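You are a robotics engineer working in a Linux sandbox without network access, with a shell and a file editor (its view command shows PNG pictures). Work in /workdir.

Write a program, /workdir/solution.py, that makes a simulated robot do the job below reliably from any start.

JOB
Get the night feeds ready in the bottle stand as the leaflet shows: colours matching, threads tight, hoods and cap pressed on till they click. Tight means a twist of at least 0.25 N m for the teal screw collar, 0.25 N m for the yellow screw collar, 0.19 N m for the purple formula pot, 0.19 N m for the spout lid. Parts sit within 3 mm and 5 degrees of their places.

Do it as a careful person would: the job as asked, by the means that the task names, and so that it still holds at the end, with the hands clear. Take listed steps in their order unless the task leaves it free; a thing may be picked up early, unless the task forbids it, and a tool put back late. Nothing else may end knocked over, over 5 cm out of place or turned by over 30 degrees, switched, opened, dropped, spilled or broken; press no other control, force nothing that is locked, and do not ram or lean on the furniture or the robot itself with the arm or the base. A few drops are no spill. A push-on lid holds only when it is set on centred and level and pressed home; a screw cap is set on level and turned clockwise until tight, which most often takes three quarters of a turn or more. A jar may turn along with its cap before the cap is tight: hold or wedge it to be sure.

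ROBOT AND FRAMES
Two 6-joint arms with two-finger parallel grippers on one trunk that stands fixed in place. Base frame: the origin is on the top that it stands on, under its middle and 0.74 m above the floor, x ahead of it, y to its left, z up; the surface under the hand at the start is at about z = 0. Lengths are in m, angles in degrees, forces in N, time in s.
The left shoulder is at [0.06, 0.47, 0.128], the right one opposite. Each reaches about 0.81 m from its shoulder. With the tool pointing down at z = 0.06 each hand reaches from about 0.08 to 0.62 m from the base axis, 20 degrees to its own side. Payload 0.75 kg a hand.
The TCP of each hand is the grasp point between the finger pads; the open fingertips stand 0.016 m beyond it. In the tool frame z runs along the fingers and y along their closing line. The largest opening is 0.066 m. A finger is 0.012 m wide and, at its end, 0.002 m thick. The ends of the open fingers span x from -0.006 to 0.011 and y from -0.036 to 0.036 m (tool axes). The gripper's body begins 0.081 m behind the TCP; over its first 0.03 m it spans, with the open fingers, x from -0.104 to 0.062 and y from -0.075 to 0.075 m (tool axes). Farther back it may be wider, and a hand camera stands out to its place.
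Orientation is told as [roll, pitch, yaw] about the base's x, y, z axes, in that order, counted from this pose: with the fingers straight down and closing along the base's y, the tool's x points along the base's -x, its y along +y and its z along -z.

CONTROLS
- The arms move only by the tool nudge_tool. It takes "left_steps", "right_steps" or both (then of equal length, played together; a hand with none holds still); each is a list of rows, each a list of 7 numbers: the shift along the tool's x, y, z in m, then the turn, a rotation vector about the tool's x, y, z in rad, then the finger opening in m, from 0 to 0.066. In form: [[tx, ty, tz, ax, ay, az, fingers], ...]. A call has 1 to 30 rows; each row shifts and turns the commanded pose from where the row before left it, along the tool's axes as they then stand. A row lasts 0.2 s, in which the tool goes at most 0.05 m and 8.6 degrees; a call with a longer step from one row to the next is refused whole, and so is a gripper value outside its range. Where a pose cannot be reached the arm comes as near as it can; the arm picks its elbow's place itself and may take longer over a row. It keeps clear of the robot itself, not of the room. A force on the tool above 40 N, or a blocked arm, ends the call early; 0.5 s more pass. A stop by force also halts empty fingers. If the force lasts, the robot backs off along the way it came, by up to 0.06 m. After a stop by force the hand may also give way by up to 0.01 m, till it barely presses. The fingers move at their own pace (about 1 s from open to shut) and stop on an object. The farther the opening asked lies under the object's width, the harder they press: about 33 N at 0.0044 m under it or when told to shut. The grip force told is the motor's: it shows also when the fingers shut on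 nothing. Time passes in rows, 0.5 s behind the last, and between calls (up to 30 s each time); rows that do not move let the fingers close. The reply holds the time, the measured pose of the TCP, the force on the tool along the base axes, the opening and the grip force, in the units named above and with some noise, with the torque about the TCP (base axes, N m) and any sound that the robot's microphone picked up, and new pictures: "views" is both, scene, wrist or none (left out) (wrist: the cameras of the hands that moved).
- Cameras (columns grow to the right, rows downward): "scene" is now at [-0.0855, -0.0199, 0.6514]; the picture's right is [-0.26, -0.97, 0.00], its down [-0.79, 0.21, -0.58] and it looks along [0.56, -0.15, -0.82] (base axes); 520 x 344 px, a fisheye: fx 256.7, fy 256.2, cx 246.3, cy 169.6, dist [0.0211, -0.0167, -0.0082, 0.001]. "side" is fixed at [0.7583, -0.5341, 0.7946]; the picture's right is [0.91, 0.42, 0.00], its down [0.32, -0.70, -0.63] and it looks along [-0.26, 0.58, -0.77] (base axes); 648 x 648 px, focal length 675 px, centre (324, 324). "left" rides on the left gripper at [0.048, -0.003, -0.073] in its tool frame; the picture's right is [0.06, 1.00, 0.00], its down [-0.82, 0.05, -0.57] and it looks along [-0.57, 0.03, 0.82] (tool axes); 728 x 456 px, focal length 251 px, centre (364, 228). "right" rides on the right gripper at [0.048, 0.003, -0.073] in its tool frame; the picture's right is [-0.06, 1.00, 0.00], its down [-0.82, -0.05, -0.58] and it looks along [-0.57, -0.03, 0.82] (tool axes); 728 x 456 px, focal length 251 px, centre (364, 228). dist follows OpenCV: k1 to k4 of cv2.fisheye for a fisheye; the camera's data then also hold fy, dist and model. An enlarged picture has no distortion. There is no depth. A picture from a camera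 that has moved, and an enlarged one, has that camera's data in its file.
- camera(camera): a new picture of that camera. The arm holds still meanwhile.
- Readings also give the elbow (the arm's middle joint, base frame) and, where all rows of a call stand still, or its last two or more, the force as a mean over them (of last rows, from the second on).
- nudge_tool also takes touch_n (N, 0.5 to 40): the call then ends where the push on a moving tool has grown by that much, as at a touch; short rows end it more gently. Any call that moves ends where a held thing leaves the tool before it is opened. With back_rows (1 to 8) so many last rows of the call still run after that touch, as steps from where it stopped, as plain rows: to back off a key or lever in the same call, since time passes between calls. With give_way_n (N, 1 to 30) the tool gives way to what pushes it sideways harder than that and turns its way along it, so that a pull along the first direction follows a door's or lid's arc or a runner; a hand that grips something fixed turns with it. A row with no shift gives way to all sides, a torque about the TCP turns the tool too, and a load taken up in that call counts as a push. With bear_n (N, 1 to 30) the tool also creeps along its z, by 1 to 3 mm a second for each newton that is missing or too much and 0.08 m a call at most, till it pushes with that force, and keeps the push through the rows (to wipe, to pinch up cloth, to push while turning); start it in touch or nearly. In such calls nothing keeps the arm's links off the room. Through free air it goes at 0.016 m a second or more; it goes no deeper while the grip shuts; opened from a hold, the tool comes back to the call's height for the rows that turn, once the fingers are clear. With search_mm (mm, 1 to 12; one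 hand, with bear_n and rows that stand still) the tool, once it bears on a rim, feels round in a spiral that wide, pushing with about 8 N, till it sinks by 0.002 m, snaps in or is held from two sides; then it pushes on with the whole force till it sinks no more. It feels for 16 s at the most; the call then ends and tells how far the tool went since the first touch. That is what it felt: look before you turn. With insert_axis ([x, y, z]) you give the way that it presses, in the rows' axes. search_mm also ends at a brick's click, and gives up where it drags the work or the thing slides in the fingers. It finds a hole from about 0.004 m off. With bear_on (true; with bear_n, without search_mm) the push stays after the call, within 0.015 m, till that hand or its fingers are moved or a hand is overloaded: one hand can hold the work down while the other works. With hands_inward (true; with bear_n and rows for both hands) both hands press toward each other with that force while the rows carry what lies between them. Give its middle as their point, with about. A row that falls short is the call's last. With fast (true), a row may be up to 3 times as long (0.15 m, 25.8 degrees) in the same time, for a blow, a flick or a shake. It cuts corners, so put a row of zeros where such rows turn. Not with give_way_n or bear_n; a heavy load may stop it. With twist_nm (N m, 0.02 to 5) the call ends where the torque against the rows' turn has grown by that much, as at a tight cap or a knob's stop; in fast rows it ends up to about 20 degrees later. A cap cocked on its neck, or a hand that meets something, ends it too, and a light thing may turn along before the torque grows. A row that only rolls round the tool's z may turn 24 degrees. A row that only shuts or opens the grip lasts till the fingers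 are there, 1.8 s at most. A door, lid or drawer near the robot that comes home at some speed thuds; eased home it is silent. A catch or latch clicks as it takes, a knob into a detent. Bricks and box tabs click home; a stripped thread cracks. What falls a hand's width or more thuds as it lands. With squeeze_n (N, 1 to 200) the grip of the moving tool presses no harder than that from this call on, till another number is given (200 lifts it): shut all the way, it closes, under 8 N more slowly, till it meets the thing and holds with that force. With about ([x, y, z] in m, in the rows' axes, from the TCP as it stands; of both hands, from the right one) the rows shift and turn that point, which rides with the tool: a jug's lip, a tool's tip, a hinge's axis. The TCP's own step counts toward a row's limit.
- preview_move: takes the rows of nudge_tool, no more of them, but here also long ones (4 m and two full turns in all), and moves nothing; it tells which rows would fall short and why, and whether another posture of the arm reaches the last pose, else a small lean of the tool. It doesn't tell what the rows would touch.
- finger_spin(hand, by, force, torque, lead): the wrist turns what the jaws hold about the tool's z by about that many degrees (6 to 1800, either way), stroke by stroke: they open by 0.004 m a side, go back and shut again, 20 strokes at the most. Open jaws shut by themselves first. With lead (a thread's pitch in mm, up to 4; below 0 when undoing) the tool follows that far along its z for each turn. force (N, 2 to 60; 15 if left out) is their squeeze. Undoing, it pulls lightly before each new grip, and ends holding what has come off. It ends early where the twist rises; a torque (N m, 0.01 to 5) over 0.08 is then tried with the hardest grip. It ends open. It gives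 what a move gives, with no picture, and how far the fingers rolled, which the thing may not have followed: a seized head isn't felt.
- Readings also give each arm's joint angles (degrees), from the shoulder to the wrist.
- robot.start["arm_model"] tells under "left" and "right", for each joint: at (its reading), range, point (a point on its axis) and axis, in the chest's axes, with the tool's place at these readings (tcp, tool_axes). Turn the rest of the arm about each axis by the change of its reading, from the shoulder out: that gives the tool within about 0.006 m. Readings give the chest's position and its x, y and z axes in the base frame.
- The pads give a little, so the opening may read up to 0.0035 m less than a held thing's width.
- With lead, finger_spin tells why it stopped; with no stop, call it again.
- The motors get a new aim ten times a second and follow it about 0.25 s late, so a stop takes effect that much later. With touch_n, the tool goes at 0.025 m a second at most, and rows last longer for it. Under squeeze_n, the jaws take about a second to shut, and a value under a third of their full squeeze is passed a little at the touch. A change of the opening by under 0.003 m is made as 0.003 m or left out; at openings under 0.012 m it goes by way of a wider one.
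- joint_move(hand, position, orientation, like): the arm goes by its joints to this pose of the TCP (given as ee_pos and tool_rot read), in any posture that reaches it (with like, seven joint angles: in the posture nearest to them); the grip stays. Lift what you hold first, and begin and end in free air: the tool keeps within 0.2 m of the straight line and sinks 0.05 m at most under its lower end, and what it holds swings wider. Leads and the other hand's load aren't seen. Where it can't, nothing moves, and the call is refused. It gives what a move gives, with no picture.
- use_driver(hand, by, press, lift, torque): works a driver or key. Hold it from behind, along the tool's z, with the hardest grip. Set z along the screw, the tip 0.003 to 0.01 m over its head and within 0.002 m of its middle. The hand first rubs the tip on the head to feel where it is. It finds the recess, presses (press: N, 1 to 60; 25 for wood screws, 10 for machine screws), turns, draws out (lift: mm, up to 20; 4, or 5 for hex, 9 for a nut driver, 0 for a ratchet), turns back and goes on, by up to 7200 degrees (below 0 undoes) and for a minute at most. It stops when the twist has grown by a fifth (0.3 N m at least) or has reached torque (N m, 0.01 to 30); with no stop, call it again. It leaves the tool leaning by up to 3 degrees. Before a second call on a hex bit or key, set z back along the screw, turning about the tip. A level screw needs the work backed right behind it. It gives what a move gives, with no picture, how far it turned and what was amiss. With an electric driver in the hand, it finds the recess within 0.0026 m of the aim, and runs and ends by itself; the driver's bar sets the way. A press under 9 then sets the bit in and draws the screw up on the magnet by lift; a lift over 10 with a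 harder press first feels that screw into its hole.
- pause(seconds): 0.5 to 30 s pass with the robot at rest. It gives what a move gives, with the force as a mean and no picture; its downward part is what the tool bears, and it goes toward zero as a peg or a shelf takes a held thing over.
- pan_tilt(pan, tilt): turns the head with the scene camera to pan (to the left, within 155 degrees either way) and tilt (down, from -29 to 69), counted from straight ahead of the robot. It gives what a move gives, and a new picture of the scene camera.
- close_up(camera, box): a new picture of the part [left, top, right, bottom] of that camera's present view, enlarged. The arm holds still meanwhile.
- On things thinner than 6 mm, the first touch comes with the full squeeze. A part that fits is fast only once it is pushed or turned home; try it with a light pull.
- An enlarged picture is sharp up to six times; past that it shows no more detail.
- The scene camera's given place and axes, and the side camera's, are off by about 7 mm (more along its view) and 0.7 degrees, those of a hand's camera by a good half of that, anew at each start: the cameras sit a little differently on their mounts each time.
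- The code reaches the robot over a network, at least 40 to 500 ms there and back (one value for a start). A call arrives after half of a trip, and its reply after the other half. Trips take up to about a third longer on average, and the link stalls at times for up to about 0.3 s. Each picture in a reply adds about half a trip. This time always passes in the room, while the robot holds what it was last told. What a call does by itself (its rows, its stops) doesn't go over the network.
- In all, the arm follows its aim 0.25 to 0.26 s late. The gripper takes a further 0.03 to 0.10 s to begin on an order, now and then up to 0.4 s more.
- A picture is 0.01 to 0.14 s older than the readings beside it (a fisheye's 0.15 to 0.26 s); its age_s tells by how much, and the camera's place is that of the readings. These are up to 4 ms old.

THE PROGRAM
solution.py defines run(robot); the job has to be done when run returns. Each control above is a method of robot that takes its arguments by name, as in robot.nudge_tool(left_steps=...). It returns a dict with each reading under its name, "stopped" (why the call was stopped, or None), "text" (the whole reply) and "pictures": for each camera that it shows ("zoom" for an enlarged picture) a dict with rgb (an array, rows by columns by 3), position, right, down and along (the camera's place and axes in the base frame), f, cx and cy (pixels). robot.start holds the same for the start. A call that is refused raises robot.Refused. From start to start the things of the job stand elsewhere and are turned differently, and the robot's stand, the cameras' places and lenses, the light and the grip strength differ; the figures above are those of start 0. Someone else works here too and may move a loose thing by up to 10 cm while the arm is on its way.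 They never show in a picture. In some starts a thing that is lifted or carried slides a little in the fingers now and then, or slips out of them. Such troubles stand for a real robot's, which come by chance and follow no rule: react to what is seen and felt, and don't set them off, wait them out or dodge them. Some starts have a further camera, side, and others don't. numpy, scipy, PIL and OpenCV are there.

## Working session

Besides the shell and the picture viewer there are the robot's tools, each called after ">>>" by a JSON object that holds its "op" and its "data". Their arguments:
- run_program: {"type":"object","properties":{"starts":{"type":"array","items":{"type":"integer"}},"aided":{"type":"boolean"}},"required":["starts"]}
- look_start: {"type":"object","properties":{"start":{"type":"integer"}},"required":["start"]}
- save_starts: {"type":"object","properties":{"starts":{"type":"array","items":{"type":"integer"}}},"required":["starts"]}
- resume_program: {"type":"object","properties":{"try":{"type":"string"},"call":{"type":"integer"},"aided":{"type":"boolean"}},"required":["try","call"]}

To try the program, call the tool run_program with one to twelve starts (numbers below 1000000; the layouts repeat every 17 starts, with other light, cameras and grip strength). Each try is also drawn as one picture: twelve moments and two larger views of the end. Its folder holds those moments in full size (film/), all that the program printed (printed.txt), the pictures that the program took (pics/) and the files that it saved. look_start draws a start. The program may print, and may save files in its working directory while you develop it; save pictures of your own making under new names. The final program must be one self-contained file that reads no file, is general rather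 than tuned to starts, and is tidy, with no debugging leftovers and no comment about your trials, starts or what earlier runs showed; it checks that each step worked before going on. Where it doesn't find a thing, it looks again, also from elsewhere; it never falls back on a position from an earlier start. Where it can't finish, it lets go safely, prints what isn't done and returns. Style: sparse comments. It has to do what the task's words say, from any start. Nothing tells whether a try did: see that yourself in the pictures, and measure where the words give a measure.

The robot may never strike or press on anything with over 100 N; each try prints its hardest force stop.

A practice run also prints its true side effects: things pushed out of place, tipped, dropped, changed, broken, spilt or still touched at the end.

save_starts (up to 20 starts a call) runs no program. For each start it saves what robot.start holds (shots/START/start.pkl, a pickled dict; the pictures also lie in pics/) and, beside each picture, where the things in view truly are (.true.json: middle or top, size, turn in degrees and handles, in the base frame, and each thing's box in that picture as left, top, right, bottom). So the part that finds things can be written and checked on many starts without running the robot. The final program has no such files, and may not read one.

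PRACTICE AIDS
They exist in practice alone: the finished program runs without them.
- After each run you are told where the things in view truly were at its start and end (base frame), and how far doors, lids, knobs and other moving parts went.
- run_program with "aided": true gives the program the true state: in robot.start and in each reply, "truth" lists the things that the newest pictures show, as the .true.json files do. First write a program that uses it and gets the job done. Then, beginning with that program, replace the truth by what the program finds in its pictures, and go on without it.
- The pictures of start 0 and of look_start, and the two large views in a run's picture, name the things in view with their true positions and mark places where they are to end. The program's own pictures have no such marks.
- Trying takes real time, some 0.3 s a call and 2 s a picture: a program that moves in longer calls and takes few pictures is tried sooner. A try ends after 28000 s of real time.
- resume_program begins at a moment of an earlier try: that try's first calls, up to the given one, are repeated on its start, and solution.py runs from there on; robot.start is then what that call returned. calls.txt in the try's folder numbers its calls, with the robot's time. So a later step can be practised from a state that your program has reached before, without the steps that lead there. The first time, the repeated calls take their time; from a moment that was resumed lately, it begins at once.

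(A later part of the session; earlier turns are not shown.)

```bash
cd /workdir && cat src/g_hands.py
```

```text
# ---------------------------------------------------------------- handling

SQUEEZE = {"teat": 3, "vent": 15, "hood": 13}
HARDEST = 200
FREE_TURN, MOST_TURN, TWIST_MARGIN = 670 * DEG, 1200 * DEG, 0.13
BENCH = np.array([0.39, 0.01, 0.0])

# Left arm poses (x, y, z, azimuth, tilt) from which its camera overlooks its half of the table.
HOME = (0.36, 0.55, 0.28, 15, 10)
LOOKOUTS = [(0.37, 0.34, 0.22, -22, 0), (0.45, 0.20, 0.24, -50, 30), (0.44, 0.10, 0.26, -70, 25),
            (0.52, 0.32, 0.22, -10, 20)]


def downward(force):
    return np.r_[-force * UP, 0, 0, 0]


class Hands:
    def __init__(self, robot, world):
        self.world, self.head = world, Head(robot, world)
        self.arms = [Arm(robot, world, hand) for hand in ("left", "right")]
        self.arms[0].other, self.arms[1].other = self.arms[::-1]
        self.planner = Planner(world, self.arms)

    def travel(self, arm, q):
        arm.resync()
        gap = arm.gap if arm.held else max(arm.gap, arm.opening)
        for margin in (0.022, 0.013, 0.006):
            path = self.planner.route(arm, q, gap, margin)
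            if path is not None:
                return arm.follow(path, 0.11 if arm.held else 0.16)
        raise Setback(f"the {arm.hand} arm has no clear way")

    def park(self, arm):
        if np.abs(arm.q - arm.posture(*HOME)).max() > 5 * DEG:
            self.travel(arm, arm.posture(*HOME))

    def watch(self, thing):
        """A look from the head, which sees what a hand hides from its own camera."""
        picture = Picture(self.head.zoom(self.world.where(thing)[:3, 3], 13 * DEG), self.head)
        for arm in self.arms:
            arm.cover(picture)
        self.world.observe(picture)

    def survey(self):
        pictures = self.head.survey()
        self.world.find(pictures)
        for picture in pictures:
            self.world.map_table(picture)

    def look_round(self, wanted):
        """Looks from the head, and then from the hands while they are uncalibrated or a wanted thing is astray."""
        for arm in self.arms:
            self.park(arm)
        self.survey()
        for arm in self.arms[::-1]:
            for lookout in LOOKOUTS:
                if arm.outlooks < 2 or set(wanted) & set(self.world.astray()):
                    self.travel(arm, arm.posture(*lookout))
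                    arm.outlooks += arm.outlooks > 0 or arm.calibrate()
                    self.world.find([arm.shoot()])
            self.park(arm)

    @staticmethod
    def settle(arm, T, point, across, up, tries=4):
        """Brings the tool to T, so that the point is right within these distances."""
        slack = np.array([across, across, up, 1.5 * DEG, 1.5 * DEG, 4 * DEG])
        T, carried = arm.within_reach(T, T[:3, 3]), apply(inv(arm.tool()), point[None])
        for _ in range(tries):
            point = apply(arm.tool(), carried)[0]
            if norm(arm.miss(T, point, slack)) < 1.2:
                break
            arm.trim_to(T, point, 0.6 * slack)

    def rise_for(self, thing, T):
        """How far a thing at T must go up to be clear of what it sits in or on."""
        tower = [part for part, _ in self.world.tower(thing)]
        tops = [self.world.where(t)[2, 3] + t.shape.height for t in self.world.column(T) if t not in tower]
        return max(max(tops, default=0) - T[2, 3] + 0.012, 0.03)

    def in_sight(self, thing):
        return any(part.seen for part, _ in self.world.tower(thing.root()))

    def miss(self, thing, picture):
        thing.root().missed = True
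        self.world.find([picture])
        raise Setback(f"the {thing.name} is not where it was")

    def approach(self, arm, thing, grasp, spin):
        """Puts the open fingers round the thing."""
        def target():
            return spun(self.world.where(thing), spin) @ grasp.T

        arm.opening, arm.grasp = grasp.opening, grasp
        self.travel(arm, arm.solve(along(target(), -BACK_OFF)))
        picture = arm.look()
        if not self.in_sight(thing):
            self.miss(thing, picture)
        arm.glide(along(target(), -0.5 * BACK_OFF), 0.06)
        picture = arm.look()
        if not self.in_sight(thing) and thing.missed:
            self.miss(thing, picture)
        play = np.clip((grasp.opening - grasp.width) / 5, 1.6 * MM, 2.5 * MM)
        self.settle(arm, along(target(), -0.5 * BACK_OFF), arm.tool()[:3, 3], play, 4 * MM, 3)
        arm.glide(target())
        picture = arm.look()
        if norm((target() - arm.tool())[:3, 3]) > 12 * MM or thing.missed and not self.in_sight(thing):
            self.miss(thing, picture)
        self.settle(arm, target(), arm.tool()[:3, 3], 1.5 * MM, 1.3 * MM)

    @staticmethod
    def close_on(arm, thing, force):
        width = arm.grasp.width
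        arm.grip(0.0 if force == HARDEST else max(width - 11 * MM, 0), squeeze_n=force)
        if not arm.grasp.least < arm.gap < width + 3.5 * MM:
            raise Setback(f"the fingers did not close on the {thing.name}")

    def off_centre(self, arm, thing):
        """How far the thing's axis lies from the middle between the fingers, in the tool frame."""
        T = inv(arm.tool()) @ self.world.where(thing)
        return (T[:3, 3] + T[:3, 2] * ((FINGERTIP - T[:3, 3]) @ T[:3, 2])) * [0, 1, 0]

    def take(self, arm, thing, force):
        self.close_on(arm, thing, force)
        T = moved(inv(arm.tool()) @ self.world.where(thing), -self.off_centre(arm, thing))
        self.world.put(thing, T, 0, arm)
        self.world.loosen(thing, 0.5 * MM, 0.5 * MM, DEG)
        arm.held, arm.laden, thing.seat = thing, False, None

    def pick(self, arm, thing, grasp, spin):
        rise = self.rise_for(thing, self.world.where(thing))
        self.approach(arm, thing, grasp, spin)
        self.take(arm, thing, SQUEEZE.get(thing.kind, 25))
        arm.glide(moved(arm.tool(), UP * rise), 0.05)
        arm.laden = True
        self.check_hold(arm)

    def check_hold(self, arm):
        """Sees that the thing is still in the fingers, and how far it has slid in them."""
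        thing = arm.held
        self.world.loosen(thing, 0.3 * MM, 0.3 * MM, 0.7 * DEG)
        picture = arm.look()
        if arm.gap < arm.grasp.least:
            arm.lose()
            raise Setback(f"the {thing.name} slipped out")
        if not self.in_sight(thing):
            self.world.loosen(thing, 3 * MM, 4 * MM, 8 * DEG)
            self.world.observe(picture)
        if tilt_of(arm.grasp.T @ thing.T) > 20 * DEG:
            raise Setback(f"the {thing.name} has turned in the fingers")

    @staticmethod
    def bring(arm, goal, tool):
        """The pose that has the held thing at the goal, turned as little as can be from that of the tool."""
        return arm.within_reach(spun_like(goal, tool @ arm.held.T) @ inv(arm.held.T), goal[:3, 3])

    def let_go(self, arm):
        """The hand rises as it opens, since fingertips that bear on the thing would drag it aside."""
        self.world.detach(arm.held, 1.5 * MM)
        arm.held, arm.opening = None, arm.grasp.opening
        arm.follow(arm.line(moved(arm.tool(), UP * 1.5 * MM)), 0.03, rest=4)

    def withdraw(self, arm, thing):
        """Backs off with the open fingers clear of the thing, which a touch would drag along."""
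        arm.look()
        centred = arm.tool() @ pose(p=np.clip(self.off_centre(arm, thing), -6 * MM, 6 * MM))
        self.settle(arm, centred, arm.tool()[:3, 3], (arm.gap - arm.grasp.width) / 5, 5 * MM, 2)
        arm.glide(along(centred, -BACK_OFF), 0.06)
        self.world.rock_back(self.world.where(thing))
        arm.look()

    def lower(self, arm, spin, place):
        """Carries the held thing over its place, a seat or a pose on the table, and sets it down.
        A vent's plug need only be in the bottle's mouth, where it rights itself."""
        thing, world = arm.held, self.world
        seated = isinstance(place, Thing)
        plug = PLUG * (seated and thing.kind == "vent")

        def goal(height=0.0):
            return moved(self.goal(thing, place), UP * height)

        def target(height):
            return self.bring(arm, goal(height), arm.tool())

        def settle(height, across, up, tries=4):
            self.settle(arm, target(height), along(world.where(thing), plug)[:3, 3], across, up, tries)

        def off():
            """How far the thing is above its place, and how far beside it."""
            shift = (along(world.where(thing), plug) - along(goal(), plug))[:3, 3]
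            return np.array([shift[2], seated * norm(shift[:2])])

        rise = self.rise_for(thing, goal())
        self.travel(arm, arm.solve(self.bring(arm, goal(rise), spun(goal(rise), spin) @ arm.grasp.T)))
        self.check_hold(arm)
        if seated and place.root().missed and not any(other.seen for other in world.column(goal())
                                                      if not other.gripped()):
            raise Setback(f"the {place.name} is not where it was")
        settle(rise, 2.5 * MM, 3 * MM)
        rim = seated * (thing.touch - thing.rest)
        for _ in range(5):
            arm.glide(target(rim + 5 * MM))
            self.check_hold(arm)
            if seated:
                self.watch(thing)
            settle(rim + 5 * MM, 0.8 * MM, 2.5 * MM, 6)
            for depth in [rim - 6.5 * MM] * (rim > 9 * MM) + [-2 * MM]:
                arm.glide(target(depth), 0.025)
                if off()[0] > depth + 4 * MM:
                    break
            before = math.inf
            while True:
                if seated and place.kind != "ring":
                    world.loosen(place.root(), 0.7 * MM, 0, 0.1 * DEG)
                self.check_hold(arm)
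                above, beside = off()
                if above < 3 * MM and above + beside < (3 if before == math.inf else 4.5) * MM:
                    return
                if above > before - 2 * MM:
                    if plug and above < rim + 2 * MM:
                        return
                    break
                before = above
                if 8 * MM < above < rim - 1.5 * MM:
                    arm.glide(target(-2 * MM), 0.025)
                else:
                    arm.follow([arm.solve(target(max(above - 8 * MM, 0)))], 0.025, wrench=downward(3))
        raise Setback(f"the {thing.name} does not go down")

    def goal(self, thing, place):
        return along(self.world.where(place), thing.rest) if isinstance(place, Thing) else place

    def free_spots(self, thing, near):
        """Places on the bare table, those that are roomy and near first."""
        spots = np.mgrid[0.36:0.441:0.02, -0.3:0.301:0.02, 0:1].reshape(3, -1).T
        disc = np.mgrid[-0.05:0.051:0.005, -0.05:0.051:0.005, 0:1].reshape(3, -1).T
        disc = disc[norm(disc) < (thing.shape.bound if thing.kind == "vent" else thing.shape.radius) + 8 * MM]
        bare = self.world.bare(spots[:, None] + disc).mean(1)
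        others = np.array([self.world.where(t)[:3, 3] for t in self.world.known() if t.root() is not thing])
        room = np.minimum(cdist(spots[:, :2], others[:, :2]).min(1), 0.13)
        return spots[np.argsort(5 * norm(spots - near) - 12 * bare - 10 * room + 10 * (room < 0.06))]

    def stops(self, thing, side):
        """Poses for setting the thing down: first where both arms reach, then more to one side."""
        for near in (BENCH, BENCH + [0, math.copysign(0.2, side), 0]):
            spot = self.free_spots(thing, near)[0] - UP * TRAY_FLOOR
            yield [moved(rest, spot - [1, 1, 0] * (rest[:3, :3] @ thing.shape.middle))
                   for rest in thing.rests(False)[thing.kind == "vent"::2]]

    def plan(self, thing, place):
        """The first leg on the way to the place: merit, arm, grasp, spins, and where it ends."""
        grasps, T = self.planner.grasps(thing), self.world.where(thing)

        def tables(T):
            return [self.planner.table(arm, thing, T, grasps, self.rise_for(thing, T)) for arm in self.arms]

        def legs(firsts, lasts):
            for arm, first, last in zip(self.arms, firsts, lasts):
                merit = np.minimum(first.max(1), last.max(1)) + 0.3 * (first.max(1) + last.max(1))
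                merit += [grasp.merit for grasp in grasps]
                i = merit.argmax()
                yield merit[i], arm, grasps[i], SPINS[first[i].argmax()], SPINS[last[i].argmax()]

        picks, places = tables(T), tables(self.goal(thing, place))
        plans = [leg + (place,) for leg in legs(picks, places)]
        for rests in self.stops(thing, T[1, 3]):
            for rest in rests if max(plan[0] for plan in plans) < 11 else []:
                stops = tables(rest)
                onward = max(leg[0] for leg in legs(stops, places))
                plans += [(0.8 * min(leg[0], onward) + 0.1 * (leg[0] + onward) - 4,) + leg[1:] + (rest,)
                          for leg in legs(picks, stops)]
        return max(plans, key=lambda plan: plan[0])

    def shift(self, thing, arm, grasp, first, last, place):
        self.park(arm.other)
        self.pick(arm, thing, grasp, first)
        self.lower(arm, last, place)
        self.let_go(arm)
        self.withdraw(arm, thing)

    def make_room(self, thing):
        """Puts the nearest loose part that can be gripped aside."""
        def distance(other):
            return norm((self.world.where(other) - self.world.where(thing))[:3, 3])

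        for other in sorted(self.world.known(), key=distance):
            if other.below and not (other is thing or other.holder or other.seat) and distance(other) < 0.15:
                _, aside = self.stops(other, self.world.where(other)[1, 3])
                merit, *leg = self.plan(other, aside[0])
                if merit > -np.inf:
                    self.shift(other, *leg)
                    return

    def carry(self, thing, place):
        """Takes the thing to its place, by way of the table if need be."""
        for _ in range(4):
            merit, *leg = self.plan(thing, place)
            if merit == -np.inf:
                thing.score = 0.0
                if self.planner.whim:
                    self.make_room(thing)
                raise Setback(f"the {thing.name} cannot be gripped where it lies")
            self.shift(thing, *leg)
            if leg[-1] is place:
                return
        raise Setback(f"the {thing.name} cannot be brought to its place")

    def seat(self, thing, seat):
        self.carry(thing, seat)
        self.sitting = inv(self.world.where(seat)) @ self.world.where(thing)
        if max(part.seen for part, _ in self.world.tower(thing)) < 0.6 or not self.world.sits(thing, seat):
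            thing.missed = True
            self.world.loosen(thing, 2 * MM, 2 * MM, 4 * DEG)
            raise Setback(f"the {thing.name} does not sit on the {seat.name}")
        self.world.attach(thing, seat)

    def bench(self, jar, cap):
        """A place on the table where one hand can hold the jar while the other turns the cap."""
        def merit(spot):
            return self.planner.pairing(jar, pose(p=spot), cap, pose(p=spot + UP * cap.rest))[0]

        return pose(p=max(self.free_spots(jar, BENCH)[:6], key=merit))

    def wind(self, arm, holder, cap, swing, free, twist):
        """One stroke, in steps after which both hands feel the twist; past the free angle they
        are small. Gives the angle turned and whether the twist was reached."""
        start, axis = arm.tool(), self.world.where(cap)[:3, 3]
        angle, felt, strained = 0.0, 0.0, 0
        while angle < swing - DEG and felt < twist and strained < 12:
            step = min(DEG * (1.7 if felt > 0.2 else 4 if angle > free else 15), swing - angle)
            holder.read(arm.follow(arm.arc(start, axis, -angle, -angle - step, PITCH), 0.1, rest=1,
                                   wrench=downward(4)))
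            now = min(arm.twist(axis), -holder.twist(axis))
            angle, felt, strained = angle + step, max(felt, now), strained + (now > 0.2)
        arm.follow([arm.q], 0.03)
        return -offset(arm.tool() @ inv(start))[5], felt >= twist

    def screw(self, cap, jar, tight):
        """One hand holds the jar; the other turns the cap, stroke by stroke, till it stalls.
        A rubbing finger feels the same, so it has to stall again at once under a fresh grip."""
        world, stalls = self.world, 0
        _, holding, turning, swing = self.planner.pairing(jar, world.where(jar), cap, world.where(cap))
        if holding is None:
            self.make_room(jar)
            raise Setback(f"there is no room to turn the {cap.name}")
        (holder, *hold), (arm, grasp, spin) = holding, turning
        heading = spun_like(pose(), spun(world.where(cap), spin))

        def target():
            return moved(heading, world.where(cap)[:3, 3] + UP * stalls * 1.5 * MM) @ grasp.T

        self.park(arm)
        self.approach(holder, jar, *hold)
        self.take(holder, jar, HARDEST)
        holder.follow([holder.q], 0.03, wrench=downward(3))
        holder.look()
        self.approach(arm, cap, grasp, spin)
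        cap.turned %= MOST_TURN
        while True:
            self.close_on(arm, cap, HARDEST)
            free = -1 if stalls else FREE_TURN - cap.turned
            turned, stalled = self.wind(arm, holder, cap, swing, free, tight + TWIST_MARGIN)
            holder.read(arm.grip(OPEN))
            cap.turned += turned
            cap.T = pose(p=UP * max(cap.T[2, 3] - PITCH * turned / math.tau, cap.home))
            world.loosen(cap, 0, 0.7 * MM, 0)
            stalls = stalled * (1 + stalls * (turned < 25 * DEG))
            if stalls == 2 or cap.turned > MOST_TURN:
                break
            holder.read(arm.follow(arm.arc(target(), world.where(cap)[:3, 3], -turned, 0), 0.14))
            arm.look()
            self.settle(arm, target(), arm.tool()[:3, 3], 1.8 * MM, 1.4 * MM, 3)
        self.withdraw(arm, cap)
        self.let_go(holder)
        self.withdraw(holder, jar)
        if stalls < 2 or cap.T[2, 3] > cap.home + 2 * MM:
            raise Setback(f"the {cap.name} does not screw home")
        for part, _ in world.tower(jar)[1:]:
            part.fast = True

    def press(self, cap):
        """Presses a cap down with the shut fingers, harder and harder, till it clicks."""
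        pokes = [Poke(cap.shape.height + 5 * MM, angle * DEG) for angle in range(20, 56, 5)]
        merits = np.array([self.planner.table(arm, cap, self.world.where(cap), pokes, 0) for arm in self.arms])
        merits += np.array([poke.merit for poke in pokes])[:, None]
        if merits.max() == -np.inf:
            raise Setback(f"there is no room to press the {cap.name}")
        i, j, k = np.unravel_index(merits.argmax(), merits.shape)
        arm, cap.fast = self.arms[i], any(arm.clicked for arm in self.arms)
        if cap.fast:
            return
        self.park(arm.other)
        self.approach(arm, cap, pokes[j], SPINS[k])
        over = spun(self.world.where(cap), SPINS[k]) @ pokes[j].T
        for force in (4, 10, 16, 22, 28, 33):
            if not arm.clicked:
                arm.follow(arm.line(moved(over, -UP * 6 * MM)), 0.02, rest=3, wrench=downward(force))
        cap.fast = arm.clicked
        arm.follow([arm.q], 0.03)
        arm.glide(moved(over, UP * 0.02))
        self.world.loosen(cap, 0, MM, 0)
        arm.look()
        if not cap.fast:
            raise Setback(f"the {cap.name} does not click")

    def back_away(self, arm):
        """Takes the hand, with what it holds, the clearest short way out of where it is."""
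        T, gap = arm.tool(), max(arm.gap, arm.opening)
        if self.planner.clearance(arm, arm.q[None], gap, laden=bool(arm.held))[0] > 0.025:
            return
        if arm.held:
            arm.glide(moved(T, UP * max(self.rise_for(arm.held, self.world.where(arm.held)), 0.04)))
            return
        ways = [arm.line(moved(T, BACK_OFF * unit(up * UP - back * T[:3, 2]))) for back, up in ((1, 0), (2, 1), (0, 1))]
        if ways := [way for way in ways if leeway(way).min() > -6 * DEG]:
            arm.follow(max(ways, key=lambda way: self.planner.clearance(arm, way, gap).mean()), 0.04)

    def put_down(self, arm):
        """Sets what the hand carries down on the table, held as it now is."""
        self.back_away(arm)
        thing, arm.grasp.T = arm.held, inv(arm.held.T)
        options = [(self.planner.table(arm, thing, rest, [arm.grasp], 0.03)[0], rest)
                   for rests in self.stops(thing, arm.sign) for rest in rests]
        merits, rest = max(options, key=lambda option: option[0].max())
        if merits.max() == -np.inf:
            raise Setback(f"there is no place for the {thing.name}")
        self.lower(arm, SPINS[merits.argmax()], rest)

    def free_hands(self):
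        """Leaves both hands empty and clear of everything."""
        for arm in sorted(self.arms, key=lambda arm: arm.held is not None):
            thing, arm.trim = arm.held, 0.3 * arm.trim
            if thing and arm.laden:
                self.put_down(arm)
            if thing:
                self.let_go(arm)
                self.withdraw(arm, thing)
            elif arm.grasp and arm.opening < arm.grasp.opening:
                arm.grip(min(max(arm.grasp.opening, arm.gap + 8 * MM), OPEN))
            self.back_away(arm)

    def abandon(self, arm):
        """The last resort: straight down with the held thing till it touches, and the fingers open."""
        if arm.held:
            with suppress(Setback):
                arm.glide(moved(arm.tool(), -UP * self.world.where(arm.held)[2, 3]), 0.025, touch_n=8)
        with suppress(Setback):
            if arm.held:
                self.let_go(arm)
            self.back_away(arm)
```

```bash
cd /workdir && cat src/h_job.py
```

```text
# ---------------------------------------------------------------- the job

PARTS = {"ring": "teal pink yellow", "bottle": "teal yellow", "vent": "blue blue", "teat": "cream cream",
         "collar": "teal yellow", "hood": "teal yellow", "base pot": "pink", "top pot": "purple",
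         "lid": "white", "cap": "orange", "peg": "grey grey"}
TIGHT = {"collar": 0.25, "top pot": 0.19, "lid": 0.19}
ATTEMPTS = 6

# The steps of the leaflet. Two hands have no room at the rings, so for its threads each jar is
# lifted out to a bench on the table, and then put back.
STEPS = [("teal", "start"), ("yellow", "start"), ("teal", "vent"), ("yellow", "vent"),
         ("teal", "teat"), ("yellow", "teat"), ("yellow", "bench"), ("yellow", "collar"), ("yellow", "ring"),
         ("teal", "bench"), ("teal", "collar"), ("teal", "ring"), ("teal", "hood"), ("yellow", "hood"),
         ("pink", "start"), ("pink", "bench"), ("pink", "top pot"), ("pink", "lid"), ("pink", "ring"),
         ("pink", "cap")]


class Job:
    def __init__(self, robot):
        self.world = World()
        self.hands = Hands(robot, self.world)
        things = [Thing(self.world, kind, colour) for kind, colours in PARTS.items() for colour in colours.split()]
        self.jars = {thing.colour: thing for thing in things if thing.below == "ring"}
        self.started, self.benches, self.failures = set(), {}, dict.fromkeys(STEPS, 0)

    def part(self, jar, kind):
        """The part of this kind that sits on the jar."""
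        return next((part for part, _ in self.world.tower(jar) if part.kind == kind), None)

    def options(self, jar, kind):
        """The things that could serve as this part of the jar."""
        if self.part(jar, kind):
            return [self.part(jar, kind)]
        return [thing for thing in self.world.things if thing.kind == kind and thing.holder is None
                and (thing.colour == jar.colour or kind in UNMATCHED)]

    def done(self, colour, kind):
        jar = self.jars[colour]
        if kind in ("start", "ring"):
            return jar.seat is not None or kind == "start" and jar in self.started
        if kind == "bench":
            return self.done(colour, "lid" if colour == "pink" else "collar") or self.at_bench(jar)
        part = self.part(jar, kind)
        return part is not None and (part.fast or kind in ("vent", "teat"))

    def next_step(self):
        """The first step that is still to do; a jar that has been given up only goes to its ring."""
        given_up = set()
        for step in STEPS:
            if (step[0] not in given_up or step[1] == "ring") and not self.done(*step):
                if self.failures[step] < ATTEMPTS:
                    return step
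                if step[1] != "start":
                    given_up.add(step[0])
        return None

    def needs(self, colour, kind):
        jar = self.jars[colour]
        kind = {"start": "ring", "bench": "top pot" if colour == "pink" else "collar"}.get(kind, kind)
        return [jar] + self.options(jar, kind)

    def at_bench(self, jar):
        if jar not in self.benches:
            return False
        T = inv(self.benches[jar]) @ self.world.where(jar)
        return norm(T[:3, 3]) < 0.015 and tilt_of(T) < 10 * DEG

    def choose(self, parts, seat):
        """Of two like parts the one to use now, so that the other is also easy to fit."""
        seats = [other for other in self.world.known() if parts[0].fits(other) and other is not seat
                 and other.root().below == "ring" and not self.part(other, parts[0].kind)]

        def merit(part):
            pairs = [(part, seat)] + list(zip([other for other in parts if other is not part], seats))
            return sum(weight * max(self.hands.plan(*pair)[0], -20) for weight, pair in zip((1.2, 1), pairs))

        return max(parts, key=merit) if len(parts) > 1 else parts[0]

    def do(self, colour, kind):
        jar, *options = self.needs(colour, kind)
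        found = [thing for thing in options if thing.T is not None]
        if jar.T is None or not found:
            raise Setback(f"the {(options[0] if jar.T is not None else jar).name} is not in sight")
        if kind in ("start", "ring"):
            self.hands.seat(jar, found[0])
            self.started.add(jar)
            return
        if kind == "bench":
            self.benches[jar] = self.hands.bench(jar, found[0])
            self.hands.carry(jar, self.benches[jar])
            if not self.at_bench(jar):
                raise Setback(f"the {jar.name} does not stand where it was put")
            return
        if not self.part(jar, kind):
            seat = self.part(jar, found[0].below)
            for arm in self.hands.arms:
                arm.clicked = False
            self.hands.seat(self.choose([thing for thing in found if not thing.missed] or found, seat), seat)
        if kind in TIGHT:
            self.hands.screw(self.part(jar, kind), jar, TIGHT[kind])
        elif kind in ("hood", "cap"):
            self.hands.press(self.part(jar, kind))

    def recover(self, wanted):
        for _ in range(ATTEMPTS):
            try:
                self.hands.free_hands()
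                self.hands.look_round(wanted)
                return
            except Setback as setback:
                print(f"While starting afresh, {setback}.")
        for arm in self.hands.arms:
            self.hands.abandon(arm)

    def work(self):
        self.recover(self.world.things)
        while step := self.next_step():
            self.hands.planner.whim = 0.7 * self.failures[step]
            wanted = self.needs(*step)
            try:
                self.do(*step)
            except Setback as setback:
                print(f"{setback}; looking again.".capitalize())
                self.failures[step] += 1
                self.recover(wanted)
            if self.next_step() is None:
                self.recover([])

    def report(self):
        undone = [f"{kind} for the {self.jars[colour].name}" for colour, kind in STEPS
                  if kind not in ("start", "bench") and not self.done(colour, kind)]
        print("Not done: " + ", ".join(undone) + "." if undone else "The night feeds are ready.")


def run(robot):
    job = Job(robot)
    job.work()
    job.report()
```

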